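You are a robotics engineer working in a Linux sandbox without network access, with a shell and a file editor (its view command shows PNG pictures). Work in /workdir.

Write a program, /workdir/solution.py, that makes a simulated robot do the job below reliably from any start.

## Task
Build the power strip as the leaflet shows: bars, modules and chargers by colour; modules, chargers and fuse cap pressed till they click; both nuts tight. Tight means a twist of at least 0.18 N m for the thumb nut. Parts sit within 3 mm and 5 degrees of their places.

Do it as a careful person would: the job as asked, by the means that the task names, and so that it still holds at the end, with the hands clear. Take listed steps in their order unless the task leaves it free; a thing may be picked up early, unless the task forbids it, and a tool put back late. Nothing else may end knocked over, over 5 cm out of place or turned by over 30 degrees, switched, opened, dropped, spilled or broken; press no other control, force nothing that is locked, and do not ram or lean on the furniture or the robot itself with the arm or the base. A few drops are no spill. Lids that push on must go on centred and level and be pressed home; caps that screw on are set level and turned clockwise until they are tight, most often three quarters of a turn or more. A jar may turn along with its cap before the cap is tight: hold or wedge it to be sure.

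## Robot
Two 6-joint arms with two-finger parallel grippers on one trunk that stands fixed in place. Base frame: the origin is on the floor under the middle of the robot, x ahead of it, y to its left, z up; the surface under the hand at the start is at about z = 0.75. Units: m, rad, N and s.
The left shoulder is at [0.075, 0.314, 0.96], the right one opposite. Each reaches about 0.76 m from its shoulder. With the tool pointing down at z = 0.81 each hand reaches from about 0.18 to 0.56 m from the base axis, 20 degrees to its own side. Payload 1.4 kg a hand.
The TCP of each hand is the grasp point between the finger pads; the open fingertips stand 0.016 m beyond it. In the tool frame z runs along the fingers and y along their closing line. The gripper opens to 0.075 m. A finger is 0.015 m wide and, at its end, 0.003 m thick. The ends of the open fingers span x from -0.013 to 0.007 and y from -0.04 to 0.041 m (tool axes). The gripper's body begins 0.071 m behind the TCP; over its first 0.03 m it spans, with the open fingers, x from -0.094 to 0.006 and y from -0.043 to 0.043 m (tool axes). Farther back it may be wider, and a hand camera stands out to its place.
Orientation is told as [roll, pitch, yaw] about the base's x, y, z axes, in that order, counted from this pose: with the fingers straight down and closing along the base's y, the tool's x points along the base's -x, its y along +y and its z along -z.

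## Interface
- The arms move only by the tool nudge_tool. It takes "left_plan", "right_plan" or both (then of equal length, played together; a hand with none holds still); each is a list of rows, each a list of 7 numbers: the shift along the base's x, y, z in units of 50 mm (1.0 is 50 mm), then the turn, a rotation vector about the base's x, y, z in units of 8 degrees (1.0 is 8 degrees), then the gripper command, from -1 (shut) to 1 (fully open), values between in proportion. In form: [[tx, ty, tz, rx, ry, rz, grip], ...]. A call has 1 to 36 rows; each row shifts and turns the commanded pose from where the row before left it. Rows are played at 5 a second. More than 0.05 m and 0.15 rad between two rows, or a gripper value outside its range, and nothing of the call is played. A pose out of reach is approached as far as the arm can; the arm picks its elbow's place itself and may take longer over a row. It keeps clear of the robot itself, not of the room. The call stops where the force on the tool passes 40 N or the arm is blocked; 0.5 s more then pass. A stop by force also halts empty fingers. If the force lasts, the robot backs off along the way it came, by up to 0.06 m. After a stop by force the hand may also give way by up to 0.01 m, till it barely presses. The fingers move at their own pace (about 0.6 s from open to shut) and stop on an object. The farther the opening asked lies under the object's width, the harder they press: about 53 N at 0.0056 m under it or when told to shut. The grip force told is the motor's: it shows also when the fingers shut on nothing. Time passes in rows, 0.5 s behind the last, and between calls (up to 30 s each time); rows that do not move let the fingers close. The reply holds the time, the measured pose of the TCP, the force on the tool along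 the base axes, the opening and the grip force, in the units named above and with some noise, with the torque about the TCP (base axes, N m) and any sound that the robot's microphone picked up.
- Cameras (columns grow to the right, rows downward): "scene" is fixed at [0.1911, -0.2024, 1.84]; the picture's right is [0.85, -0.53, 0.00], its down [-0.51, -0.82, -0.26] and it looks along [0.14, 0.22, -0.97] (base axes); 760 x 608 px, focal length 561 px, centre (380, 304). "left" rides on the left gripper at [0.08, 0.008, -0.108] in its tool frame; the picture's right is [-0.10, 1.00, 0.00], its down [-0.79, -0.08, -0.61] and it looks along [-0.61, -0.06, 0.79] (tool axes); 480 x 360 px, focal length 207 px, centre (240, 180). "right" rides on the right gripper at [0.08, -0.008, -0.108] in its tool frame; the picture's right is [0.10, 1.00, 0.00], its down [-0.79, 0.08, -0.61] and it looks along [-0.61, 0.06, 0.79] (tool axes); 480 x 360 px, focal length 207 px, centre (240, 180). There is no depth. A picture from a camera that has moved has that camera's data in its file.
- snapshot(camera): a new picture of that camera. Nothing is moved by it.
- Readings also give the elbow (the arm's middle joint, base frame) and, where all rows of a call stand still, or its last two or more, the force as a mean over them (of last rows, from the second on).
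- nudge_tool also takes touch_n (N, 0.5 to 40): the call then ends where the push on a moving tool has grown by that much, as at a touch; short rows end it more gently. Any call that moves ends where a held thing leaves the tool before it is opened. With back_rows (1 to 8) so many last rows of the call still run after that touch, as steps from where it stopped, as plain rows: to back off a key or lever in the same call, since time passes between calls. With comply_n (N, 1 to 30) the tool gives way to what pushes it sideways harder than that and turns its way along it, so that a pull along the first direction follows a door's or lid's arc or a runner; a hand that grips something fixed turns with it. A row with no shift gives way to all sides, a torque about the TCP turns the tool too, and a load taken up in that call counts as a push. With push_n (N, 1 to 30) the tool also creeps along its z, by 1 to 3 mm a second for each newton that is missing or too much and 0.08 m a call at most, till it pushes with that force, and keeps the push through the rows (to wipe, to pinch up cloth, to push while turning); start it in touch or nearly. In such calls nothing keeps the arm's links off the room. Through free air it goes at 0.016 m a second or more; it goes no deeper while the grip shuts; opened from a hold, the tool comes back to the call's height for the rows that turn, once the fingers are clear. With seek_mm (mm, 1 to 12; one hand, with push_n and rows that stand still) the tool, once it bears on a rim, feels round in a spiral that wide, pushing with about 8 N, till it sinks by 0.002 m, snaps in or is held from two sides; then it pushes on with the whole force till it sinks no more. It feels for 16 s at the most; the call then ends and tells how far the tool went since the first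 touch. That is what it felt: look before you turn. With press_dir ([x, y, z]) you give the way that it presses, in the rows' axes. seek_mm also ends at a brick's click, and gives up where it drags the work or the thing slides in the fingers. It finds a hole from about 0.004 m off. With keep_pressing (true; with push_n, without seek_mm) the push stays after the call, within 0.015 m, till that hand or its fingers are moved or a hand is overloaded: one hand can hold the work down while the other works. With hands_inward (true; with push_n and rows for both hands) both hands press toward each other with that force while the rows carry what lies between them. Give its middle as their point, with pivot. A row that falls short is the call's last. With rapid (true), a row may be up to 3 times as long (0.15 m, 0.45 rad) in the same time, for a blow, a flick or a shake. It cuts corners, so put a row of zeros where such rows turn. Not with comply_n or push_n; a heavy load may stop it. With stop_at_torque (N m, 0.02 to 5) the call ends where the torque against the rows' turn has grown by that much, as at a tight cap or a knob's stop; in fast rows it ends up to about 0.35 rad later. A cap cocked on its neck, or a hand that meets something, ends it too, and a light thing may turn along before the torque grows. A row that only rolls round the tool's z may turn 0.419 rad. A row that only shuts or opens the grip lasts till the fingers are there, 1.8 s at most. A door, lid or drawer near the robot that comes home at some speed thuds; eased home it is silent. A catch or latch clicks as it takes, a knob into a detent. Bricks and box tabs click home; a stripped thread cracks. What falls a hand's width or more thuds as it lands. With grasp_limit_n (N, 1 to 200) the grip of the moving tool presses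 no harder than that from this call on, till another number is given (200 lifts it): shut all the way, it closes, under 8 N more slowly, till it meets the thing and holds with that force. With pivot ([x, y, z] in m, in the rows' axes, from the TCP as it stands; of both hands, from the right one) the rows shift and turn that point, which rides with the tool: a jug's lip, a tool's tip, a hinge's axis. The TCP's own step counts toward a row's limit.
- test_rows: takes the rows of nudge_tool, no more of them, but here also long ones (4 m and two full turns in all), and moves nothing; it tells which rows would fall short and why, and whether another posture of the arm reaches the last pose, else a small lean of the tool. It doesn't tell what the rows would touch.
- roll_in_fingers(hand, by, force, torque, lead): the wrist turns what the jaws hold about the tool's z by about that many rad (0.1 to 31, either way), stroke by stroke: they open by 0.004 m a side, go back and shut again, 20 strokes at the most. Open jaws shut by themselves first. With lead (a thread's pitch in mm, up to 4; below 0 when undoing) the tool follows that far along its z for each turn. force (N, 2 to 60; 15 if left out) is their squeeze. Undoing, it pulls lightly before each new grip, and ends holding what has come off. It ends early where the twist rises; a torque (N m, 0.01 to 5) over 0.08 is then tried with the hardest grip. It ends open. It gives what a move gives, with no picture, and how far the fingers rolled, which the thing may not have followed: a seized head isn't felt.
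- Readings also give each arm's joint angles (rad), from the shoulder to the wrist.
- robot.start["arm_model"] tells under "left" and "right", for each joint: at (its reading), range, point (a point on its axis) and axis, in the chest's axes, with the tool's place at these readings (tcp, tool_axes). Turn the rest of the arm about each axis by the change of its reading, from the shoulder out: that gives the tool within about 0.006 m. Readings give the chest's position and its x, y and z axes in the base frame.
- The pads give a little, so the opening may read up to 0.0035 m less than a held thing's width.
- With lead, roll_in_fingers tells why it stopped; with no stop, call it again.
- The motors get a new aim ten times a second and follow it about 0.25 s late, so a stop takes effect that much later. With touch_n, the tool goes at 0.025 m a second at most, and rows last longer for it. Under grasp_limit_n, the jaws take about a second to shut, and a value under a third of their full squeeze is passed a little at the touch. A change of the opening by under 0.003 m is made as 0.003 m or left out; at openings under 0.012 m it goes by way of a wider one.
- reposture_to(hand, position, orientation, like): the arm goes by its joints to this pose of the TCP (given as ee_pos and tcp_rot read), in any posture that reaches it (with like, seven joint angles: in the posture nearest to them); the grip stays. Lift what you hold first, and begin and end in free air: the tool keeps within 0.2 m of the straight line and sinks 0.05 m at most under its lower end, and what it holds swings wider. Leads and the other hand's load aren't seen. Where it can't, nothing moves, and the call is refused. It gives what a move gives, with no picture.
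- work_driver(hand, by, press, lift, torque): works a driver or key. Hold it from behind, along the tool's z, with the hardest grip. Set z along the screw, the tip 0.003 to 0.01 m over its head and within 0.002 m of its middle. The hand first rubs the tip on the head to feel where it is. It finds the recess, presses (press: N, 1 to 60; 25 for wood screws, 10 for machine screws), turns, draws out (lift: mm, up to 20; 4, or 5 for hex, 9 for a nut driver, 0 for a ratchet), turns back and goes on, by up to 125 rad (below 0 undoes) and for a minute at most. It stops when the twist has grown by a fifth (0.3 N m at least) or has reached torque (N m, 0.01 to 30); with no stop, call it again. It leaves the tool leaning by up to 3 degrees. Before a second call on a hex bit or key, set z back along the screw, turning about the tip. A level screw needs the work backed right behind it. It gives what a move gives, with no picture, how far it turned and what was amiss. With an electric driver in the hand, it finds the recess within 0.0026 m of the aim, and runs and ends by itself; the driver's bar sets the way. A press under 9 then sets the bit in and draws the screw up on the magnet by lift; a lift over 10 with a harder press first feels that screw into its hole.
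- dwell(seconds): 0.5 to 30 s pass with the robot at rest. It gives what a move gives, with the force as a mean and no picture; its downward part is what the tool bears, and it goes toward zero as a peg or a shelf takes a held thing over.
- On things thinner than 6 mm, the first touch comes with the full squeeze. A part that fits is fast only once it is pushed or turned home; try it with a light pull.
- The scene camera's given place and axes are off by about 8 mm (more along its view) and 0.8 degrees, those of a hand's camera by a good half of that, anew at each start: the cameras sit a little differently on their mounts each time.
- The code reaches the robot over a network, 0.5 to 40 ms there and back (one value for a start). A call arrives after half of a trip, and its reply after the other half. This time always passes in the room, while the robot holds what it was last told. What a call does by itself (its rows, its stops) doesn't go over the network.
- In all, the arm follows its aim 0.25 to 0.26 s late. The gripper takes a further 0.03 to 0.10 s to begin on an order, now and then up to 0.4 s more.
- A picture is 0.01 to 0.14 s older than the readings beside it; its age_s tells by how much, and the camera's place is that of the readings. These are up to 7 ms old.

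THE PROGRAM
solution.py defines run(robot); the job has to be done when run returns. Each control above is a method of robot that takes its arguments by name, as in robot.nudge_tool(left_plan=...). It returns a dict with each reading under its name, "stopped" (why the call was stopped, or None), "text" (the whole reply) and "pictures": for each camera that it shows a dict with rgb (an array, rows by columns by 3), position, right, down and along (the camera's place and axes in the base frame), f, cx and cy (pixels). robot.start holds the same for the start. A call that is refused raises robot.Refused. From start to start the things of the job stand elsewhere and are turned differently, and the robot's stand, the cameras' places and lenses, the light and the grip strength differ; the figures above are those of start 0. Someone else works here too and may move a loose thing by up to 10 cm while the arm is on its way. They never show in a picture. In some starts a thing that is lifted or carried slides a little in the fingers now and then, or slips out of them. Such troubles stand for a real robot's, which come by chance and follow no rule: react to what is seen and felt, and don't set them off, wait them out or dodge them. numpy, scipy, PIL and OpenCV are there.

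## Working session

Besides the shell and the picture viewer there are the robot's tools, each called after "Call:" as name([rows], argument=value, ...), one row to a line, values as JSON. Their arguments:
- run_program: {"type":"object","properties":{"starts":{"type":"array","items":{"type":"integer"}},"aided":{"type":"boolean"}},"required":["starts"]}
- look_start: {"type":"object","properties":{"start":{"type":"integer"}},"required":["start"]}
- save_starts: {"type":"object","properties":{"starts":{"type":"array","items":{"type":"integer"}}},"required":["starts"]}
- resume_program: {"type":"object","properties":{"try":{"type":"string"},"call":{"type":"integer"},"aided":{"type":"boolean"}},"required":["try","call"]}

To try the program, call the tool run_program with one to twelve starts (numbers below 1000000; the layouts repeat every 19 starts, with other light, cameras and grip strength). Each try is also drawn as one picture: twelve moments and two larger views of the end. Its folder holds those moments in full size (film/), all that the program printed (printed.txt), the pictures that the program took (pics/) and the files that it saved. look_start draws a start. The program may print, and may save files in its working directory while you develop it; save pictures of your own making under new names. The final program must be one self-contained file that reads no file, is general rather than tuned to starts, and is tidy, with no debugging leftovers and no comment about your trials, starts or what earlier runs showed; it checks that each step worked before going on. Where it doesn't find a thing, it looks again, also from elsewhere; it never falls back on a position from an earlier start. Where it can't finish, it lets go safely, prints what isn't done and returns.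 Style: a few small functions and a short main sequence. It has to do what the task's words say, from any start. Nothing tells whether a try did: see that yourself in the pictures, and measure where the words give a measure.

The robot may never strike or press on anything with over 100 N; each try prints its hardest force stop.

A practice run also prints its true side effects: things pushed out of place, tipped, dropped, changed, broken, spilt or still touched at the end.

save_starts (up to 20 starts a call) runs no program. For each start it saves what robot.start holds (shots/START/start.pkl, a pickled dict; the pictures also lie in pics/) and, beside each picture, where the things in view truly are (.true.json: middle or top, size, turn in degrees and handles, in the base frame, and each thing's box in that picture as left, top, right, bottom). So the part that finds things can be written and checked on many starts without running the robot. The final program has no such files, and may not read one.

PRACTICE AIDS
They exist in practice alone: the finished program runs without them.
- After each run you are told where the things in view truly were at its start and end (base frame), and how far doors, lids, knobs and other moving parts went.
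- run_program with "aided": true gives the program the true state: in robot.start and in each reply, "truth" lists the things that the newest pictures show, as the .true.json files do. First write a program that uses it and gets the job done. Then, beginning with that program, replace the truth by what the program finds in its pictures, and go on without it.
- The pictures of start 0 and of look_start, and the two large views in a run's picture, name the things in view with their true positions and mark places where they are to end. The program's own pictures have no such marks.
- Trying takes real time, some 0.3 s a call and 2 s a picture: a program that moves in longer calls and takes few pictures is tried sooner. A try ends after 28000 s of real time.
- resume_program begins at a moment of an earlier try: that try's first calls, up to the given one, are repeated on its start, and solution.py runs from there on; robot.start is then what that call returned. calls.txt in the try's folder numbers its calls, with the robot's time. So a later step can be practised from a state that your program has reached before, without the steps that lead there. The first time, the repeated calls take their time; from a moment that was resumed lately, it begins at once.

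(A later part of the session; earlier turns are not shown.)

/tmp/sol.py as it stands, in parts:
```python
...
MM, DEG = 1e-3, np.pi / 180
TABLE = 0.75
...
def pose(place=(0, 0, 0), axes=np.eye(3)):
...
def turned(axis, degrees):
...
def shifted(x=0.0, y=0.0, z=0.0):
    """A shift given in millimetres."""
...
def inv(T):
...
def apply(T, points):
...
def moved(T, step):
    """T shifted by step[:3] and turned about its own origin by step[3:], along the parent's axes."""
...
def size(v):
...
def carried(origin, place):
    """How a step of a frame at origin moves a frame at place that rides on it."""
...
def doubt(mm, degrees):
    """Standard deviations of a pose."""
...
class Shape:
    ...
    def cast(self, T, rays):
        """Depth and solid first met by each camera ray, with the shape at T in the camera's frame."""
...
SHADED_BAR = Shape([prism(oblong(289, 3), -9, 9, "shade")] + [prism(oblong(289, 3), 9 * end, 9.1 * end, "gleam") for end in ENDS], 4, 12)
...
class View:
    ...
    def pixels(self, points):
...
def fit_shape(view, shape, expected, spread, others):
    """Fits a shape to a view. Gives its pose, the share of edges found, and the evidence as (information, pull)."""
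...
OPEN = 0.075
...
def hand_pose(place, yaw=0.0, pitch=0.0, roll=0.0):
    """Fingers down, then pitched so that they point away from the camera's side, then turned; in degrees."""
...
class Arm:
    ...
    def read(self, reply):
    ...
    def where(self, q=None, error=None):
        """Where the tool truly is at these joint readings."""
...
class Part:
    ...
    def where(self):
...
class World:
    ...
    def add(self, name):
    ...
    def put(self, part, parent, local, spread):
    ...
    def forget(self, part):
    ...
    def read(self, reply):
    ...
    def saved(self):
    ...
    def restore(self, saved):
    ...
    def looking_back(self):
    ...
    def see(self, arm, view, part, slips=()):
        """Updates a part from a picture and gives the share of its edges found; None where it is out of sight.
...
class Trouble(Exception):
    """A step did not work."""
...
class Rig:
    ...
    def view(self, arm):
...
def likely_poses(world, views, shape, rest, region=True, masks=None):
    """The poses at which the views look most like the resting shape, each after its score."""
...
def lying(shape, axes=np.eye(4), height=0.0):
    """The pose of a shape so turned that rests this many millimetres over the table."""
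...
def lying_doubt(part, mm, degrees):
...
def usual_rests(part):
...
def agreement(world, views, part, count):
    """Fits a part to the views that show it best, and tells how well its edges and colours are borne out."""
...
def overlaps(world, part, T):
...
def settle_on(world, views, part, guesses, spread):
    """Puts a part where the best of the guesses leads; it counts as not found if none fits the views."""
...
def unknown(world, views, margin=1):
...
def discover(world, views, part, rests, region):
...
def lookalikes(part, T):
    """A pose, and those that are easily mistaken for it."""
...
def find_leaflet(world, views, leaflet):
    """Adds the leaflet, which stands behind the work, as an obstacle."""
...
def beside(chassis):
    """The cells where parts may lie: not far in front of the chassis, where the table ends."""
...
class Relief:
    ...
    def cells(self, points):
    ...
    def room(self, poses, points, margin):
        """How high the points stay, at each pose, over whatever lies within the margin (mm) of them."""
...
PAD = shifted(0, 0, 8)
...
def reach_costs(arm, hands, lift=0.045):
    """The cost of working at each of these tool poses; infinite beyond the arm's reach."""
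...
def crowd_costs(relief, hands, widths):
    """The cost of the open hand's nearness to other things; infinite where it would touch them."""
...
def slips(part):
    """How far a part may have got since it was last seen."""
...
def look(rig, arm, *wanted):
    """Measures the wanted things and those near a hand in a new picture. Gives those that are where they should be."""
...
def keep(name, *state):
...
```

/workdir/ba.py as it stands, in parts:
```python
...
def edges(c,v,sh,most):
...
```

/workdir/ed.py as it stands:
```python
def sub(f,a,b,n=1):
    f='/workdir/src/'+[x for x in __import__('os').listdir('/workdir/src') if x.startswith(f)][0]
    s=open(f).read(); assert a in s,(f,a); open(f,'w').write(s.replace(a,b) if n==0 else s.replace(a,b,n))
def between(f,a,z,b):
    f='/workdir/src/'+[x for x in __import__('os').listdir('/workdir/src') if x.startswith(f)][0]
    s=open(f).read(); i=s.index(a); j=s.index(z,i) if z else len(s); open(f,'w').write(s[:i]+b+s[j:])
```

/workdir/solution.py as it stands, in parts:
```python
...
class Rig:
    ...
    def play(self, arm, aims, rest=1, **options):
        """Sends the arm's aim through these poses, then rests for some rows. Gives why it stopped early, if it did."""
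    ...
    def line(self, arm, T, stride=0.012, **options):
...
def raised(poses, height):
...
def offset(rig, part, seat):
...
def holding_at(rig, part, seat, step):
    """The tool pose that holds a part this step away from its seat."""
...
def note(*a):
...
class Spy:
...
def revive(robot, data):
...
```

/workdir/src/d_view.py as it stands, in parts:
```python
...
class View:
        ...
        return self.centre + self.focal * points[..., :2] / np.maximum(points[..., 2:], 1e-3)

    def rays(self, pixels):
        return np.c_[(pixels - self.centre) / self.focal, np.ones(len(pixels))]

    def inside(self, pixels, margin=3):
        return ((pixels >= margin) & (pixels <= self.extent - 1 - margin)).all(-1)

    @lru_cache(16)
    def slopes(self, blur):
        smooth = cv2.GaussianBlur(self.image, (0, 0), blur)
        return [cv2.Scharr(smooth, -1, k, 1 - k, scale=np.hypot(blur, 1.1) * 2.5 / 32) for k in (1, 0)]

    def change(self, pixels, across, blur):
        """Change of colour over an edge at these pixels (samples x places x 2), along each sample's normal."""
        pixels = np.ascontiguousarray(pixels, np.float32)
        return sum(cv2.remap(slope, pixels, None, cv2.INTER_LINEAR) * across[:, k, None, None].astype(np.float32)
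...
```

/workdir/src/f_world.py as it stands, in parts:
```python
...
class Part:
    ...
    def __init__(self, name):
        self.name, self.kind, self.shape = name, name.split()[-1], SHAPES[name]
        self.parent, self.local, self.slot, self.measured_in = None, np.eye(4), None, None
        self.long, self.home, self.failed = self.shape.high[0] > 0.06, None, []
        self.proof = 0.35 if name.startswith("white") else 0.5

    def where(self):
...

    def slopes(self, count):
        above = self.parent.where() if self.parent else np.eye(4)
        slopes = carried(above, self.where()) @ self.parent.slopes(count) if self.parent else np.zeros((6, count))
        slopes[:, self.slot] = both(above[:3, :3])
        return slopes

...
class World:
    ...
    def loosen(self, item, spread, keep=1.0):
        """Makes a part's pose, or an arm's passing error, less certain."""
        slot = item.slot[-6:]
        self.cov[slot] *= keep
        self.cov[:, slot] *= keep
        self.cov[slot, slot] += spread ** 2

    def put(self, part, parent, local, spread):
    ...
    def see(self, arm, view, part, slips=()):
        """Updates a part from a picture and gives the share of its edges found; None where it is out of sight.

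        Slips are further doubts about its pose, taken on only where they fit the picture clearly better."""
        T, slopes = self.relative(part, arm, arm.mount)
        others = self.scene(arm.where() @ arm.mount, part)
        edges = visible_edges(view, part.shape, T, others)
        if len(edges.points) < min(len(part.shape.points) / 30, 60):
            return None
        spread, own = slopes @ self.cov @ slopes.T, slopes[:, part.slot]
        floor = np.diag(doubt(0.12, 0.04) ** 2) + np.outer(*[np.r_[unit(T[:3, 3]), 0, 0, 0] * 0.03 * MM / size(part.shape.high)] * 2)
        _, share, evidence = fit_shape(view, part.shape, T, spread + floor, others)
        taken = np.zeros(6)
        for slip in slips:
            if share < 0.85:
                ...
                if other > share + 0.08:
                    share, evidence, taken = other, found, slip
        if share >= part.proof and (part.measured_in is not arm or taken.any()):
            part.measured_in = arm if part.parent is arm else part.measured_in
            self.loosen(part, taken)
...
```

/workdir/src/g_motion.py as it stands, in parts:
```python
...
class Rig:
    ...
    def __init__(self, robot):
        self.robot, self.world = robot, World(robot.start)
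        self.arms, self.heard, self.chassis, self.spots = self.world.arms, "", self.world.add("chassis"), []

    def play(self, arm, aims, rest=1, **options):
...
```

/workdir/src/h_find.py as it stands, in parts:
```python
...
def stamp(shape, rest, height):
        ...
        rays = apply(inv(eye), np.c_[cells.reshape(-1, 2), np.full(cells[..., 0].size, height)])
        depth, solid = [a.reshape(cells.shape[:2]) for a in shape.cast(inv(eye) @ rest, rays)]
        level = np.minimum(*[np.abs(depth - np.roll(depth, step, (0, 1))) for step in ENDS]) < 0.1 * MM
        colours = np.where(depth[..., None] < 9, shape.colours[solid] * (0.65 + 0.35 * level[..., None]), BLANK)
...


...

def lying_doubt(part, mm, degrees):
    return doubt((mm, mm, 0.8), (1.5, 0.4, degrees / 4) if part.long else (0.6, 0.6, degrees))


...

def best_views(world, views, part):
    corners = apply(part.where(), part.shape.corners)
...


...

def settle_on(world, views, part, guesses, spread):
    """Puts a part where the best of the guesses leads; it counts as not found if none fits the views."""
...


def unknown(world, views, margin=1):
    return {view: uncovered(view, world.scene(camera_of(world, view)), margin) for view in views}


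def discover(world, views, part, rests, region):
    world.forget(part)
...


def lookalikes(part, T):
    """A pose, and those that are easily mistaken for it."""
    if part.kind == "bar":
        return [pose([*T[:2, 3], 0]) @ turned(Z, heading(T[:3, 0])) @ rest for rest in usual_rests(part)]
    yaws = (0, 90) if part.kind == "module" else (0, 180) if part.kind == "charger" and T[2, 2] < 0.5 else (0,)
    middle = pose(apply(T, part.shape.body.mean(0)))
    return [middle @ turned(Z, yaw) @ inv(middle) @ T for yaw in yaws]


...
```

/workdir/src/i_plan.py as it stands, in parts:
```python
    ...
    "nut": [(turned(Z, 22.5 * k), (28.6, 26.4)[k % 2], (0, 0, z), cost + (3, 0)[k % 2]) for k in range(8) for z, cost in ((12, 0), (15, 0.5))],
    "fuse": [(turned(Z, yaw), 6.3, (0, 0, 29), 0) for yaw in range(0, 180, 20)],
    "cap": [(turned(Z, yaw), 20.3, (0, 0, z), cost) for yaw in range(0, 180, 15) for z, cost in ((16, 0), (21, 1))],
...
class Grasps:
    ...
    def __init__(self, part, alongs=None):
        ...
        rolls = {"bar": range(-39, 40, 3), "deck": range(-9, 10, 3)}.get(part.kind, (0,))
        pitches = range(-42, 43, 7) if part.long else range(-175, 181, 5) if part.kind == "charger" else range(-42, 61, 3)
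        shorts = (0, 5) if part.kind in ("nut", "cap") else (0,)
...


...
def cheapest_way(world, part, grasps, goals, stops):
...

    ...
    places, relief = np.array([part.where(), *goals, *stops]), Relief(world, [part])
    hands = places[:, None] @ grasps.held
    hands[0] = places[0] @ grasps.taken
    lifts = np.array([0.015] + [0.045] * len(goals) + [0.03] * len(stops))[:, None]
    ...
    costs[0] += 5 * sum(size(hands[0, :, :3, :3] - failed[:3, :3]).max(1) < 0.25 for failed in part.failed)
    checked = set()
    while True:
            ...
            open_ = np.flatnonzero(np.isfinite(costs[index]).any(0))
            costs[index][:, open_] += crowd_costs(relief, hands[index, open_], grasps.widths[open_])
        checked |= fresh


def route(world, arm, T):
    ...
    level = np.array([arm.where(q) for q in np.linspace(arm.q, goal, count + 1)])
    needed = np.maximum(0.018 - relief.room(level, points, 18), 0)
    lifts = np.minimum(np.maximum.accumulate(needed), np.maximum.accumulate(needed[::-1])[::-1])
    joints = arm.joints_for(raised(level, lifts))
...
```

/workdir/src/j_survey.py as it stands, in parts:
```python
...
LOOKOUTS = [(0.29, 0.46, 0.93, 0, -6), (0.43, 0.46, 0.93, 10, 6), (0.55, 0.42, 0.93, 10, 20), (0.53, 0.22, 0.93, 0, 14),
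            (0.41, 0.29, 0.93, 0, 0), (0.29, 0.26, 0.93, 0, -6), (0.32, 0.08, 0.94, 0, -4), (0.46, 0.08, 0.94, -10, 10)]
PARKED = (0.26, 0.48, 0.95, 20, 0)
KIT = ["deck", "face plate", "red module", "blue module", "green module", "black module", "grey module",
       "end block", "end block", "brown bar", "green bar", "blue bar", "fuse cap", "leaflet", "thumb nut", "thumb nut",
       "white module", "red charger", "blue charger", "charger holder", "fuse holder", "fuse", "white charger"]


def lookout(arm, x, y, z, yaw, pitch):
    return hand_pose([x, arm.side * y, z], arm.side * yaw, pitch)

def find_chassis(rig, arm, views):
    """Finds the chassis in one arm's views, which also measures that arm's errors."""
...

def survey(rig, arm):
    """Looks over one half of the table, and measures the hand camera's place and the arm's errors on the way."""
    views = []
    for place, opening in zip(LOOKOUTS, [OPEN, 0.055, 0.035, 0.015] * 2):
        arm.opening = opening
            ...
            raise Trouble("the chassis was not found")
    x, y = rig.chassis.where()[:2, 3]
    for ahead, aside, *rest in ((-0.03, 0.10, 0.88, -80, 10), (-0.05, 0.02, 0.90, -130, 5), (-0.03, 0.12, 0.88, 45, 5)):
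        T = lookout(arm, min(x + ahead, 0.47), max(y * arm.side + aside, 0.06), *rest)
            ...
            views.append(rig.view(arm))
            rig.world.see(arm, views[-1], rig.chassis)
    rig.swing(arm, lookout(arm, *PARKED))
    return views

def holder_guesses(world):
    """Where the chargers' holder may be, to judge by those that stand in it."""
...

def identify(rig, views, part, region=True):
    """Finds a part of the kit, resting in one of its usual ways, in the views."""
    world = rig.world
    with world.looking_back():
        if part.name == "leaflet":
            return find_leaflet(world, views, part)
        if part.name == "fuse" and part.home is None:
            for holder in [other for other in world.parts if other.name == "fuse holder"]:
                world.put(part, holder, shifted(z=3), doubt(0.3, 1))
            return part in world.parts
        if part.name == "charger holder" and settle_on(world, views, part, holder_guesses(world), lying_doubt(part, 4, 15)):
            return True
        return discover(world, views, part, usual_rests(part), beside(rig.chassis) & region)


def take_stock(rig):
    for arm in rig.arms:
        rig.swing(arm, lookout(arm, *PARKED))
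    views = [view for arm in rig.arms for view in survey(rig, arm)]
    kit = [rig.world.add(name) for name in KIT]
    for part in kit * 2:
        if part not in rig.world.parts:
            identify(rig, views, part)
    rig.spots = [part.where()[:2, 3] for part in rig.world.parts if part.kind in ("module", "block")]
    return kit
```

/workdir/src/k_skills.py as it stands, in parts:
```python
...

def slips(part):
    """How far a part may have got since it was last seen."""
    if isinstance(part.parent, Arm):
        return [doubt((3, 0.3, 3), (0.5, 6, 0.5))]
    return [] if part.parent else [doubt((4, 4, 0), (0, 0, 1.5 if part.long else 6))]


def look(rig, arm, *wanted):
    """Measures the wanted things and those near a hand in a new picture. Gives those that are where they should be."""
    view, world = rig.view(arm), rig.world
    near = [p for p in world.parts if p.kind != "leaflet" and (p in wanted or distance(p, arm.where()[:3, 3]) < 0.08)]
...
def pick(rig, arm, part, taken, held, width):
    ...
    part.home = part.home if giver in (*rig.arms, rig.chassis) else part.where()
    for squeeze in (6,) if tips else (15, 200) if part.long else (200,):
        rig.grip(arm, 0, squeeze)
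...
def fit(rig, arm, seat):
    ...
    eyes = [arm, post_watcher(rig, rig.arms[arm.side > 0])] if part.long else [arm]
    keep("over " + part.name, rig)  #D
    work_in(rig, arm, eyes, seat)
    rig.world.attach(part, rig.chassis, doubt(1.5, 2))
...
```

```bash
cd /workdir && export OMP_NUM_THREADS=1 && python3 - <<'E'
from ed import *
sub('f_world', '''        """Makes a part's pose, or an arm's passing error, less certain."""
        slot = item.slot[-6:]
''','''        """Makes a part's pose, or an arm's passing error, less certain by standard deviations or by a covariance."""
        slot = item.slot[-6:]
''')
sub('f_world', "        self.cov[slot, slot] += spread ** 2\n", "        self.cov[np.ix_(slot, slot)] += np.diag(spread ** 2) if spread.ndim == 1 else spread\n")
between('f_world', "        floor = np.diag(doubt(0.12", "        if share >= part.proof", '''        range_error = T[:3, 3] * size(T[:3, 3]) * 0.6 / view.focal / np.ptp(part.shape.body, axis=0).max()
        floor = np.diag(doubt(0.12, 0.04) ** 2) + np.pad(np.outer(range_error, range_error), (0, 3))
        steady, share, evidence = fit_shape(view, part.shape, T, spread + floor, others)
        taken = np.zeros(6)
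        for slip in slips if share < 0.85 else ():
            slipped, other, found = fit_shape(view, part.shape, T, spread + floor + own @ slip @ own.T, others)
            shift = ((view.pixels(apply(slipped, edges.points)) - view.pixels(apply(steady, edges.points))) * edges.across).sum(1)
            if other > share + 0.08 and (part.parent is None or share < part.proof or np.abs(shift).max() > 2):
                share, evidence, taken = other, found, slip
''')
sub('f_world', "Slips are further doubts about its pose, taken on", "Slips are covariances of further ways it may have moved, taken on")
between('k_skills', "def slips(part):", "def look(", '''def slips(part):
    """How a part may have moved since it was last seen: it slides down and swings between the fingers, or is nudged on the table."""
    if isinstance(part.parent, Arm):
        slide = np.r_[part.parent.where()[2, :3] * [4 * MM, 0, 4 * MM], 0, 0, 0]
        swing = carried(PAD, part.local)[:, 4] * 6 * DEG
        return [np.diag(doubt((2 if part.long else 0.8, 0.3, 1.5), 0.5) ** 2) + np.outer(slide, slide) + np.outer(swing, swing)]
    return [] if part.parent else [np.diag(doubt((4, 4, 0), (0, 0, 1.5 if part.long else 6)) ** 2)]


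''')
sub('i_plan', '''    needed = np.maximum(0.018 - relief.room(level, points, 18), 0)
''','''    needed = np.maximum((0.035 if arm.held and arm.held.long else 0.018) - relief.room(level, points, 18), 0)
''')
sub('k_skills', "for squeeze in (6,) if tips else (15, 200) if part.long else (200,):", "for squeeze in (6,) if tips else (15,) if width == 18 * MM else (15, 200) if part.long else (200,):")
sub('k_skills', '''    keep("over " + part.name, rig)  #D
''','''    if part.kind == "bar":
        part.shape, part.measured_in = SHADED_BAR, None
    keep("over " + part.name, rig)  #D
''')
E
cat exp/e5.py; ls runs/032_start75/state* runs/032_start57/state* | sed 's/.*start//' | tr '\n' ' '
```

```text
def run(robot):
    robot=Spy(robot); rig=Rig(robot)
    c=np.array(robot.start['truth'][0]['centre'])
    for arm in rig.arms:
        rig.swing(arm,hand_pose([.26,arm.side*.48,.95],arm.side*20))
    for arm in rig.arms:
        s=arm.side
        shots=[]
        for k,(x,y,z,yaw,pitch) in enumerate(((.29,.46,.93,0,-6),(.43,.46,.93,10,6),(.55,.42,.93,10,20),(.53,.22,.93,0,14),(.41,.29,.93,0,0),(.29,.26,.93,0,-6),(.32,.08,.94,0,-4),(.46,.08,.94,-10,10))):
            T=hand_pose([x,s*y,z],s*yaw,pitch)
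            arm.opening=(.075,.055,.035,.015)[k%4]
            rig.swing(arm,T,rest=2); shots.append((rig.view(arm),arm.width))
        t=time.time(); M,share=fit_mount(shots,arm.mount); note('mount',gap(M,arm.mount),share,time.time()-t)
        for x,y,z,yaw,pitch in ((-.03,.10,.88,-80,10),(-.05,.02,.90,-130,5),(-.03,.12,.88,45,5)):
            T=hand_pose([min(c[0]+x,.47),np.clip(c[1]*s+y,.06,1)*s,z],s*yaw,pitch)
            if joint_room(backward(s,T))>0:
                rig.swing(arm,T,rest=2); rig.view(arm)
        rig.swing(arm,hand_pose([.26,arm.side*.48,.95],arm.side*20))
57/state_1004_fuse.pkl 57/state_1020_over_fuse_cap.pkl 57/state_1045_fuse_cap.pkl 57/state_1056_over_white_charger.pkl 57/state_1075_white_charger.pkl 57/state_1086_over_red_charger.pkl 57/state_109_over_green_bar.pkl 57/state_1103_red_charger.pkl 57/state_1115_over_blue_charger.pkl 57/state_1134_blue_charger.pkl 57/state_141_green_bar.pkl 57/state_157_over_blue_bar.pkl 57/state_204_blue_bar.pkl 57/state_220_over_deck.pkl 57/state_240_deck.pkl 57/state_251_over_black_module.pkl 57/state_266_black_module.pkl 57/state_276_over_grey_module.pkl 57/state_293_grey_module.pkl 57/state_305_over_white_module.pkl 57/state_334_white_module.pkl 57/state_344_over_red_module.pkl 57/state_361_red_module.pkl 57/state_373_over_blue_module.pkl 57/state_408_blue_module.pkl 57/state_419_over_green_module.pkl 57/state_442_green_module.pkl 57/state_455_over_end_block.pkl 57/state_474_end_block.pkl 57/state_485_over_end_block.pkl 57/state_48_stock.pkl 57/state_504_end_block.pkl 57/state_518_over_face_plate.pkl 57/state_63_over_brown_bar.pkl 57/state_685_face_plate.pkl 57/state_698_over_thumb_nut.pkl 57/state_721_thumb_nut.pkl 57/state_832_thumb_nut.pkl 57/state_843_over_thumb_nut.pkl 57/state_858_thumb_nut.pkl 57/state_95_brown_bar.pkl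 57/state_974_thumb_nut.pkl 57/state_985_over_fuse.pkl 75/state_114_over_green_bar.pkl 75/state_1216_trouble.pkl 75/state_1235_over_fuse_cap.pkl 75/state_1253_fuse_cap.pkl 75/state_1256_trouble.pkl 75/state_1290_over_white_charger.pkl 75/state_1305_white_charger.pkl 75/state_1316_over_red_charger.pkl 75/state_1335_red_charger.pkl 75/state_1348_over_blue_charger.pkl 75/state_1369_blue_charger.pkl 75/state_161_green_bar.pkl 75/state_177_over_blue_bar.pkl 75/state_215_blue_bar.pkl 75/state_230_over_deck.pkl 75/state_253_deck.pkl 75/state_265_over_black_module.pkl 75/state_280_black_module.pkl 75/state_290_over_grey_module.pkl 75/state_313_grey_module.pkl 75/state_325_over_white_module.pkl 75/state_340_white_module.pkl 75/state_354_over_red_module.pkl 75/state_371_red_module.pkl 75/state_387_over_blue_module.pkl 75/state_412_blue_module.pkl 75/state_444_over_green_module.pkl 75/state_461_green_module.pkl 75/state_48_stock.pkl 75/state_492_over_end_block.pkl 75/state_511_end_block.pkl 75/state_522_over_end_block.pkl 75/state_543_end_block.pkl 75/state_555_over_face_plate.pkl 75/state_584_face_plate.pkl 75/state_615_over_thumb_nut.pkl 75/state_61_over_brown_bar.pkl 75/state_632_thumb_nut.pkl 75/state_758_thumb_nut.pkl 75/state_771_over_thumb_nut.pkl 75/state_786_thumb_nut.pkl 75/state_910_thumb_nut.pkl 75/state_921_over_fuse.pkl 75/state_938_fuse.pkl 75/state_948_over_fuse_cap.pkl 75/state_96_brown_bar.pkl 
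```

```bash
cd /workdir && export OMP_NUM_THREADS=1 && cat > exp/e20.py <<'E'
def run(robot):
    robot = Spy(robot); rig, = revive(robot, _STATE)
    arm = [a for a in rig.arms if a.held][0]; part = arm.held
    seat = min(rig.steps[0][2], key=lambda s: size(offset(rig, part, s)[3:]))
    for aside in ((0, 0), (2, 0), (0, -2), (-3, 0), (0, 3), (1, 1)):
        aside = np.array(aside) * MM
        for level in (22, 12, 7, 7):
            if level > 7 and offset(rig, part, seat)[2] < 12 * MM: continue
            look(rig, arm, part, rig.chassis)
            rig.line(arm, holding_at(rig, part, seat, [*(aside * (level < 20)), level * MM]))
        note('ABOVE', aside * 1e3, offset(rig, part, seat))
        rig.line(arm, holding_at(rig, part, seat, [*aside, 2 * MM]), 0.003, press=2.5, learn=0)
        look(rig, arm, part, rig.chassis)
        note('TOUCH', offset(rig, part, seat), arm.force)
        rig.play(arm, [], 10, push_n=8, seek_mm=4, press_dir=[0, 0, -1])
        look(rig, arm, part, rig.chassis)
        note('SOUGHT', offset(rig, part, seat), arm.force)
        if 'snap' in rig.heard[-1500:]: break
        rig.line(arm, raised(arm.where(), 6 * MM))
        note('UP', offset(rig, part, seat), arm.force)
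E
python3 build.py exp/e20.py solution.py '--state=runs/032_start75/state_948*'
```

```text
(no output)
```

Call:
resume_program(try="032_start75", call=948)

```text
start 75: the program ran to its end; ended at 1677 s after 58 calls; force stops 0; side effects: rail fuse cap is still touched; picture: runs/033_start75/film.png
truly, at the start (base frame, m): strip chassis middle [0.538, -0.029, 0.784], turned -87.0 degrees; brown bus bar middle [0.646, 0.162, 0.761], turned -87.0 degrees; green bus bar middle [0.711, 0.187, 0.759], turned -82.0 degrees; blue bus bar middle [0.613, 0.16, 0.761], turned -87.0 degrees; module deck middle [0.665, -0.227, 0.766], turned -93.0 degrees; face plate middle [0.414, -0.07, 0.764], turned -86.0 degrees; end block middle [0.399, -0.334, 0.76], turned -16.0 degrees; end block middle [0.407, -0.458, 0.76], turned 21.0 degrees; cartridge fuse middle [0.548, 0.307, 0.769], turned -87.0 degrees; fuse module middle [0.51, 0.358, 0.766], turned -109.0 degrees; lamp module middle [0.401, 0.243, 0.765], turned -86.0 degrees; white socket module middle [0.372, 0.32, 0.764], turned 121.0 degrees; red socket module middle [0.537, 0.217, 0.764], turned -2.0 degrees; blue socket module middle [0.377, 0.168, 0.764], turned -150.0 degrees; usb module middle [0.518, 0.463, 0.764], turned -156.0 degrees; thumb nut middle [0.574, -0.327, 0.758], turned -77.0 degrees
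truly, at the end (base frame, m): strip chassis middle [0.537, -0.029, 0.784], turned -87.0 degrees; brown bus bar middle [0.518, -0.03, 0.767], turned -87.0 degrees; module deck middle [0.538, -0.029, 0.782], turned -87.0 degrees; face plate middle [0.537, -0.029, 0.805], turned -88.0 degrees; end block middle [0.53, 0.143, 0.793], turned -87.0 degrees; end block middle [0.545, -0.2, 0.793], turned -87.0 degrees; fuse module middle [0.532, 0.096, 0.799], turned -88.0 degrees; lamp module middle [0.534, 0.046, 0.799], turned -88.0 degrees; white socket module middle [0.536, -0.004, 0.797], turned 93.0 degrees; red socket module middle [0.539, -0.054, 0.797], turned -88.0 degrees; blue socket module middle [0.541, -0.104, 0.797], turned -87.0 degrees; usb module middle [0.543, -0.154, 0.797], turned -88.0 degrees; thumb nut middle [0.545, -0.201, 0.815], turned -81.0 degrees; thumb nut middle [0.529, 0.143, 0.815], turned -68.0 degrees; fuse cap middle [0.524, 0.099, 0.826], turned 34.0 degrees; white test charger middle [0.537, -0.512, 0.761], turned 92.0 degrees
```

```bash
cd /workdir; grep -E "ABOVE|TOUCH|SOUGHT|UP|seek|cap.*True" runs/033*/log.txt | sed -E "s/ +/ /g; s/\{.*\}//" | cut -c1-330
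```

```text
ABOVE [0. 0.] [-0.5 0.4 6.8 -0. 0.2 0.2]
TOUCH [-0.5 -2. 0.8 -0.6 0.2 -0.1] [0.3 0.9 4.9]
#959 1545.4 l 10  at [526.2 100.8 832. ] lag [-3.4 3.1 -6.7] F [-0.3 0.5 8.2] w 19.8 the left tool went since the first touch: [-0.0002, 0.0001, -0.0009]
see left fuse cap 46 0.95 True [-0.2 -1.5 -1.2 5.6 -0.2 -0.1]
SOUGHT [-0.5 -1.2 -0.2 1.4 0.7 -0.9] [-0.3 0.5 8.2]
UP [ 0.1 -0.4 0.3 7. -2.1 -1. ] [ 2. -0.6 3.7]
ABOVE [2. 0.] [-0.7 -3.3 -0.1 0.8 0.1 -0.1]
TOUCH [-0.9 -3.3 0. -0.1 0.4 0.3] [-0.6 0.1 6.3]
#968 1571.6 l 10  at [524.4 101.5 832.5] lag [ 0.9 -0.7 2.8] F [0.6 0.6 8.7] w 19.8 the left tool went since the first touch: [0.0, 0.0002, -0.0005]
SOUGHT [-0.7 -1.9 -0.5 2.9 -0.7 -0.1] [0.6 0.6 8.7]
UP [-0.5 -1.5 0.3 6.2 -2.3 -0. ] [ 4.5 -1.3 3.6]
ABOVE [ 0. -2.] [-1.7 -4. -0.2 2. -0.1 0.2]
TOUCH [-1.3 -3.9 -0.4 1.9 -0.1 0.1] [ 1.4 -0.2 5.6]
#977 1597.6 l 10  at [523. 101.9 832. ] lag [ 2.5 -0.7 11.2] F [1.5 0.5 8.7] w 19.8 the left tool went since the first touch: [-0.0002, 0.0002, -0.0003]
SOUGHT [-1.3 -3.4 -0.6 3.7 -0.5 -1.1] [1.5 0.5 8.7]
UP [-1.1 -3.4 0.4 7.1 -1.4 -0.9] [ 4.6 -1.3 3.4]
ABOVE [-3. 0.] [-2.1 -3.2 -0.4 2.6 -0.1 -0.4]
TOUCH [-1.5 -3.7 -0.6 2.5 -0. -0.3] [0.3 0.4 8.9]
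#986 1623.5 l 10  at [522.6 101.4 832.7] lag [ 9.9 3.7 10.8] F [ 1.4 -0.1 9. ] w 19.8 the left tool went since the first touch: [-0.0001, 0.0001, -0.0001]
SOUGHT [-1.5 -3.7 -0.5 3.2 -0.4 -0.1] [ 1.4 -0.1 9. ]
UP [-0.7 -3.9 0.5 6.9 -1.2 0.2] [ 5.6 -1.3 3.8]
ABOVE [0. 3.] [ 0.6 -4. -0.1 2.1 0.7 -0.5]
TOUCH [-1.4 -3.9 -0.5 1.7 0.3 -0.3] [-0.9 0.9 10.1]
#995 1649.7 l 10  at [522.6 100.9 833.3] lag [20.9 1.2 10.2] F [0.9 0.5 9.1] w 19.8 the left tool went since the first touch: [-0.0001, 0.0003, -0.0001]
SOUGHT [-1.5 -3.9 -0.3 2.3 -0.2 -0.2] [0.9 0.5 9.1]
UP [-2.1 -4.1 0.2 5.2 -0.7 0.2] [ 5. -0.5 3.8]
ABOVE [1. 1.] [-1.1 -3.9 -0.4 2.6 0.4 -0. ]
TOUCH [-1.1 -3.7 -0.7 2.8 0.7 0.1] [0.2 2.2 6.5]
#1004 1675.2 l 10  at [522.8 100.5 832.4] lag [19.3 -2.2 11.1] F [1.8 1.1 9. ] w 19.8 the left tool went since the first touch: [-0.0002, 0.0002, -0.0001]
SOUGHT [-1.2 -3.9 -0.5 3.6 0.2 -0.5] [1.8 1.1 9. ]
UP [-0.8 -4.2 0.5 7.4 -0.2 0. ] [ 6.6 -0.3 2.7]
```

```bash
cd /workdir && export OMP_NUM_THREADS=1
cat t12.py; cat t18.py; free -m
```

```text
from t11 import *
LOG=[]
S.note=lambda *a:LOG.append(a)
nm=S._nm
def calib(run,verbose=True):
    w,views,tr=replay(run); t0=time.time(); views=views[:22] if run>"009" else views
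    class rig: world=w; chassis=w.add('chassis')
    for arm in w.arms:
        mine=[v for v in views if v.arm is arm]
        if len(mine)>11: mine=mine[3:]
        find_chassis(rig,arm,mine[:8]); agreement(w,mine[8:],rig.chassis,3)
    ch=rig.chassis
    if verbose: print(run,'err',(ch.where()[:2,3]-tr[0]['centre'][:2])*1e3,round(turn_vector(ch.where()[:3,:3])[2]/DEG,1),tr[0]['yaw'],round(time.time()-t0,1))
    return rig,w,views,tr
def full(run,verbose=False):
    rig,w,views,tr=calib(run); t0=time.time(); info={}; top=beside(w.parts[0])
    for p in [w.add(n) for n in KIT]*2:
        if p in w.parts: continue
        LOG.clear(); t=time.time(); identify(rig,views,p)
        g=[round(float(a[3]),2) for a in LOG if a[0]=='guess'] or [1]
        info[p]=([a[2][:4] for a in LOG if a[0]=='discover'],g,round(time.time()-t,1))
        if p not in w.parts: print('  MISSING',p.name,info[p][0],max(g))
    off=w.parts[0].where()[:2,3]-tr[0]['centre'][:2]; print('  off',off*1e3,round(time.time()-t0))
    for p in w.parts[1:]:
        c=apply(p.where(),(p.shape.low+p.shape.high)/2)-[*off,0]
        m=sorted([t for t in tr if nm(t['name'])==p.name],key=lambda t:size(c-t['centre']))
        yaw=np.arctan2(p.where()[1,0],p.where()[0,0])/DEG
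        e=(c-m[0]['centre'])*1e3 if m else None; ey=(yaw-m[0]['yaw']+90)%180-90 if m and p.kind not in('nut','cap','charger') else 0
        if verbose or (m and (len(m)>1 or p.kind!='nut') and (size(e)>7 or abs(ey)>4)) or max(info[p][1])<.66: print('  ',p.name,c*1e3,e,round(ey),info[p][0],max(info[p][1]),np.argmax(info[p][1]))
    a=np.ascontiguousarray(np.uint8(np.clip(overview(w,views,TABLE+.005)[::-1,::-1,[0,0,0]]/.6+BLANK,0,1)*220)); a[~top[::-1,::-1],1]//=2
    for p in w.parts:
        c=apply(p.where(),p.shape.corners); cv2.polylines(a,[cv2.convexHull(np.int32(np.c_[599.5-(c[:,1]+.73)/CELL,359.5-(c[:,0]-.08)/CELL]))],True,(255,0,0))
    save(f'det_{run}.png',a)
    pickle.dump((w,views,tr),open(f'/tmp/w_{run}.pkl','wb')) if [v.slopes.clear() for v in views] else 0
    return w,views,tr
if __name__=='__main__':
    import glob
    import io,contextlib
    from multiprocessing import Pool
    def one(run):
        with contextlib.redirect_stdout(io.StringIO()) as f: full(run,len(sys.argv)==2)
        return f.getvalue()
    for o in Pool(2).imap(one,sys.argv[1:] or sorted(r[5:] for r in glob.glob('runs/00[89]_*'))): print(o,end='',flush=True)
from t11 import *
import glob,sys
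WAY=[]
S.note=lambda *a:WAY.append(a)
FITS.update(deck=(28,),module=(33,),block=(33,),plate=(53,),nut=(57,),fuse=(52,),cap=(61,),charger=(61,))
def stops_for(w,part,spots):
    if part.long: return []
    rests=[r for r in usual_rests(part) if part.kind!='charger' or r[2,2]<.5]
    T=np.array([pose([*s,0])@turned(Z,y)@r for s in spots for y in range(0,90 if part.kind=='module' else 360,15) for r in rests])
    return list(T[Relief(w,[part]).room(T,part.shape.points[::3],4)>-MM])
def cw(*a):
    try: return cheapest_way(*a)
    except Trouble: return None
def desc(arm,h):
    return 'lean%d roll%d q6=%d'%(np.arccos(-h[2,2])/DEG,np.arcsin(h[2,1])/DEG,arm.joints_for(h)[5]/DEG)
def one(f):
    out=[]
    w,views,tr=pickle.load(open(f,'rb')); ch=w.parts[0]; out.append('L%d'%(int(f[-6:-4])%19))
    for p in w.parts: p.shape=SHAPES[p.name]
    fh=[p for p in w.parts if p.name=='fuse holder']
    if fh: w.put(w.add('fuse'),None,fh[0].where()@shifted(z=3),doubt(1,1))
    spots=[p.where()[:2,3] for p in w.parts if p.kind in('module','block')]
    order=["brown bar", "green bar", "blue bar", "deck", *[c + " module" for c in BAYS], "end block", "end block", "face plate",'thumb nut','thumb nut','fuse','fuse cap']+[c+' charger' for c in (CHARGERS if ch.where()[1,0]<0 else CHARGERS[::-1])]
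    for i,name in enumerate(order):
        ps=sorted([p for p in w.parts if p.name==name and p.parent is None],key=lambda p:-p.where()[1,3])
        if not ps: out.append('  missing '+name); continue
        part=ps[0]; end=0
        if part.kind in('block','nut'): end=np.sign(ch.where()[1,0])*(1 if order[i-1]!=name else -1)
        Se=seats(part,end); t=time.time(); G=Grasps(part); goals=[ch.where()@s for s in Se]
        st=stops_for(w,part,spots+[part.where()[:2,3]]) if part.kind!='fuse' else []
        if part.kind=='bar' and abs(part.where()[2,2])<.5:
            G=Grasps(part,[a*np.sign(part.where()[1,0]) for a in (40,80)]); goals=[pose((.33,0,.9))@turned(Z,heading(part.where()[:3,0]))@turned(X,45)]
        WAY.clear(); way=cw(w,part,G,goals,st); cost=way and WAY[0][2]
        if way:
            pl=[part.where(),*goals,*st]; at=0; s=''
            for a,g,e in WAY[0][3]:
                arm=w.arms[a]; s+=' | %s w%d %s %s -> %s'%(arm.name[0],G.widths[g]*1e3,(G.held[g]@PAD)[:3,3]*1e3,desc(arm,pl[at]@(G.held if at else G.taken)[g]),desc(arm,pl[e]@G.held[g])); at=e
            if cost>10 or (part.long and cost>5.5): out.append('  %s %.1f %s (%.0fs)'%(name,cost,s,time.time()-t))
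        else: h=part.where()@G.taken; ok=np.isfinite([reach_costs(a,h,.015) for a in w.arms]).any(0); R=Relief(w,[part]); out.append('  NONE %s %s reach %d bulk %s'%(name,part.where()[:3,3]*1e3,ok.sum(),R.room(h[ok],BULK_POINTS,7).max()*1e3 if ok.any() else 0))
        part.parent,part.local=ch,Se[0]
    return '\n'.join(out)
from multiprocessing import Pool
fs=[f for f in sorted(glob.glob('/tmp/w_*.pkl')) if len(sys.argv)==1 or str(int(f[-6:-4])%19) in sys.argv]
for o in Pool(2).imap(one,fs): print(o,flush=True)
               total        used        free      shared  buff/cache   available
Mem:            3984         329        3696          13         165        3655
Swap:              0           0           0
```

```bash
cd /workdir && export OMP_NUM_THREADS=1 && cp -r src /tmp/src_before && python3 - <<'E'
from ed import *
# memory
sub('d_view','@lru_cache(16)','@lru_cache(8)')
sub('h_find','''        depth, solid = [a.reshape(cells.shape[:2]) for a in shape.cast(inv(eye) @ rest, rays)]
''','''        hits = [shape.cast(inv(eye) @ rest, some) for some in np.array_split(rays, reach // 3)]
        depth, solid = [np.concatenate(column).reshape(cells.shape[:2]) for column in zip(*hits)]
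''')
between('i_plan','    hands = places[:, None] @ grasps.held\n','    checked = set()','''    holds = [grasps.taken] + [grasps.held] * (len(places) - 1)
    lifts = [0.015] + [0.045] * len(goals) + [0.03] * len(stops)
    costs = np.array([[reach_costs(arm, place @ hold, lift) + (np.inf if arm.held else grasps.costs / 2) for arm in world.arms]
                      for place, hold, lift in zip(places, holds, lifts)], np.float32)
    costs[0] += 5 * sum(size((places[0] @ grasps.taken - failed)[:, :3, :3]).max(1) < 0.25 for failed in part.failed)
''')
sub('i_plan','crowd_costs(relief, hands[index, open_], grasps.widths[open_])','crowd_costs(relief, places[index] @ holds[index][open_], grasps.widths[open_])')
sub('i_plan','''range(-175, 181, 5) if part.kind == "charger" else range(-42, 61, 3)''','''range(-175, 181, 5) if part.kind == "charger" or part.tipped() else range(-42, 61, 3)''')
sub('i_plan','''for yaw in range(0, 180, 20)],''','''for yaw in range(0, 180, 20)] + [(np.eye(4), 6.3, (-x, 0, 31), x) for x in (6, 7, 8)],''')
sub('f_world','* 0.6 / view.focal','/ view.focal')
sub('f_world','''        self.long, self.home, self.failed = self.shape.high[0] > 0.06, None, []
        self.proof = 0.35 if name.startswith("white") else 0.5
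''','''        self.long, self.proof = self.shape.high[0] > 0.06, 0.35 if name.startswith("white") else 0.5
        self.home, self.failed, self.inspected, self.seat, self.fitted, self.strokes = None, [], False, None, False, 0
''')
sub('f_world','''    def slopes(self, count):
        above''','''    def tipped(self):
        return abs(self.where()[2, 2]) < 0.5

    def slopes(self, count):
        above''')
# finding
sub('h_find','''def lying_doubt(part, mm, degrees):
    return doubt((mm, mm, 0.8), (1.5, 0.4, degrees / 4) if part.long else (0.6, 0.6, degrees))
''','''def lying_doubt(part, mm, degrees, askew=1):
    return doubt((mm, mm, 0.4 + 0.4 * askew), (1.5 * askew, 0.4 * askew, degrees / 4) if part.long else (0.6 * askew, 0.6 * askew, degrees))
''')
sub('h_find','''def best_views(''','''def fallen_rests(part):
    """The further ways in which a part may come to lie once it has been moved."""
    flat, side, end = (np.eye(4), 0), (turned(X, 90), 0), (turned(Y, 90), 0)
    ways = {"bar": [(turned(X, 90), 8)], "deck": [flat], "plate": [flat], "charger": [side], "module": [side, end], "block": [side, end],
            "nut": [(turned(Y, 90) @ turned(Z, 22.5), 0)]}
    return [lying(part.shape, *way) for way in ways.get(part.kind, [end])]


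def best_views(''')
between('h_find','def settle_on(','def unknown(','''def settle_on(world, views, part, guesses, record=0.5):
    """Puts a part where the best of the guesses, each a pose and its doubt, leads; it counts as not found if none fits the views."""
    world.forget(part)
    before = best = world.saved()
    for T, spread in guesses:
        world.restore(before)
        world.put(part, None, T, spread)
        share = agreement(world, views, part, 4) - 0.01 * (spread[4] / DEG - 0.6)
        note("guess", part.name, T[:3, 3] * 1e3, T[2, :3], share)  #D
        if share > record:
            record, best = share, world.saved()
    world.restore(best)
    return part in world.parts


''')
between('h_find','def discover(','def lookalikes(','''def guesses_in(world, views, part, rests, region, spread):
    """Guesses at where a part lies in one of these ways."""
    masks, poses = unknown(world, views), []
    for rest in rests:
        found = [guess for guess in likely_poses(world, views, part.shape, rest, region, masks) if not overlaps(world, part, guess[1])]
        poses += [T for score, T in found[:5] if score > found[0][0] - 0.15]
        note("discover", part.name, [round(float(g[0]), 2) for g in found[:5]])  #D
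    return [(other, spread) for T in poses for other in lookalikes(part, T)]


''')
sub('h_find','''    if part.kind == "bar":
        return [pose(''','''    if part.kind == "bar" and (T[2, 2] > 0.5 or T[2, 3] < TABLE + 3 * MM):
        return [pose(''')
sub('h_find','''    yaws = (0, 90) if part.kind == "module" else (0, 180) if part.kind == "charger" and T[2, 2] < 0.5 else (0,)
''','''    yaws = (0,) if part.long else (0, 180) if T[2, 2] < 0.5 else (0, 90) if part.kind == "module" else (0,)
''')
between('j_survey','def lookout(','def find_chassis(','''RANDOM = np.random.default_rng(0)


def lookout(arm, x, y, z, yaw, pitch):
    return hand_pose([x, arm.side * y, z], arm.side * yaw, pitch)


def other_lookouts():
    return LOOKOUTS + RANDOM.uniform(-1, 1, (len(LOOKOUTS), 5)) * (0.02, 0.03, 0.02, 20, 0) - (0, 0, 0.01, 0, 0)


''')
sub('j_survey','"white charger"]\n\n\nRANDOM','"white charger"]\nRANDOM')
sub('j_survey','def survey(rig, arm):','def survey(rig, arm, places):')
sub('j_survey','in zip(LOOKOUTS, [OPEN','in zip(places, [OPEN')
sub('j_survey','''    x, y = rig.chassis.where()[:2, 3]
''','''    (x, y), share = rig.chassis.where()[:2, 3], 1
''')
sub('j_survey','''            rig.world.see(arm, views[-1], rig.chassis)
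    rig.swing(arm, lookout(arm, *PARKED))
''','''            share = rig.world.see(arm, views[-1], rig.chassis) or share
    if share < 0.5:
        raise Trouble("the chassis is not where it was")
    rig.swing(arm, lookout(arm, *PARKED))
''')
s=open('src/j_survey.py').read(); s=s[:s.index('def identify(')]+'''def identify(rig, views, part, region=True):
    """Finds a part of the kit in the views."""
    world, region = rig.world, beside(rig.chassis) & region
    with world.looking_back():
        if part.name == "leaflet":
            return find_leaflet(world, views, part)
        if part.name == "charger holder" and settle_on(world, views, part, zip(holder_guesses(world), repeat(lying_doubt(part, 4, 15)))):
            return True
        if part.name == "fuse" and len(part.failed) % 2 == 0:
            holder = rig.kit[KIT.index("fuse holder")]
            if holder in world.parts and not part.failed or identify(rig, views, holder, region):
                world.put(part, holder, shifted(z=3), doubt(0.3, 1))
            return part in world.parts
        world.forget(part)
        guesses = guesses_in(world, views, part, usual_rests(part), region, lying_doubt(part, 6, 10))
        if part.failed:
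            guesses += guesses_in(world, views, part, fallen_rests(part), region, lying_doubt(part, 6, 10, 6))
        return settle_on(world, views, part, guesses)


def take_stock(rig):
    """Measures both arms and finds the parts of the kit."""
    places = other_lookouts() if rig.kit else LOOKOUTS
    rig.world.restore(rig.blank)
    rig.kit = [rig.world.add(name) for name in KIT]
    for arm in rig.arms:
        rig.swing(arm, lookout(arm, *PARKED))
    views = [view for arm in rig.arms for view in survey(rig, arm, places)]
    for part in rig.kit * 2:
        if part not in rig.world.parts:
            identify(rig, views, part)
    rig.spots = [part.where()[:2, 3] for part in rig.world.parts if part.kind in ("module", "block")]


'''
open('src/j_survey.py','w').write(s)
sub('g_motion','''        self.arms, self.heard, self.chassis, self.spots = self.world.arms, "", self.world.add("chassis"), []
''','''        self.arms, self.chassis, self.blank = self.world.arms, self.world.add("chassis"), self.world.saved()
        self.heard, self.kit, self.spots = "", [], []
''')
E
cat t11.py | head -30
```

```text
from lib import *
import sys,time
S=sol(); globals().update({k:v for k,v in vars(S).items() if not k.startswith('__') and k not in('shot',)})
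def replay(run):
    sh=shots(run); s=int(run.split('start')[1])%19
    w=World(load(s)); views=[]
    for d in sh:
        arm=w.arms[d['arm']=='right']
        views.append(View(d['pic'],arm,[(a['reading'],a['q'],a['play'],a['width']) for a in d['arms']]))
    for k,arm in enumerate(w.arms):
        arm.mount,share=fit_mount([(v,v.postures[k][3]) for v in views if v.arm is arm and v.postures[k][3]>.01],sh[0]['arms'][k]['mount'])
    T={}
    for d in sh:
        for t in d['truth']: T[(t['name'],tuple(np.round(t['centre'],2)))]=t
    return w,views,list(T.values())
def show(im): return (np.clip(im[...,:3]@np.linalg.inv(OPPONENT).T*.85,0,1)*255).astype(np.uint8)[::-1,::-1]
if __name__=='__main__':
  for run in sys.argv[1:]:
    w,views,tr=replay(run)
    print(run,tr[0]['centre'],tr[0]['yaw'])
    for i,v in enumerate(views):
        if i%11 not in(3,4,6,7): continue
        t=time.time(); im=overview(w,[v],TABLE+.006)
        c=likely_poses(im,SHAPES['chassis'],pose([0,0,TABLE]),TABLE+.006,2)
        print(i,[(round(float(a),2),T[:2,3]*1e3,round(turn_vector(T[:3,:3])[2]/DEG)) for a,T in c],round(time.time()-t,1))
```

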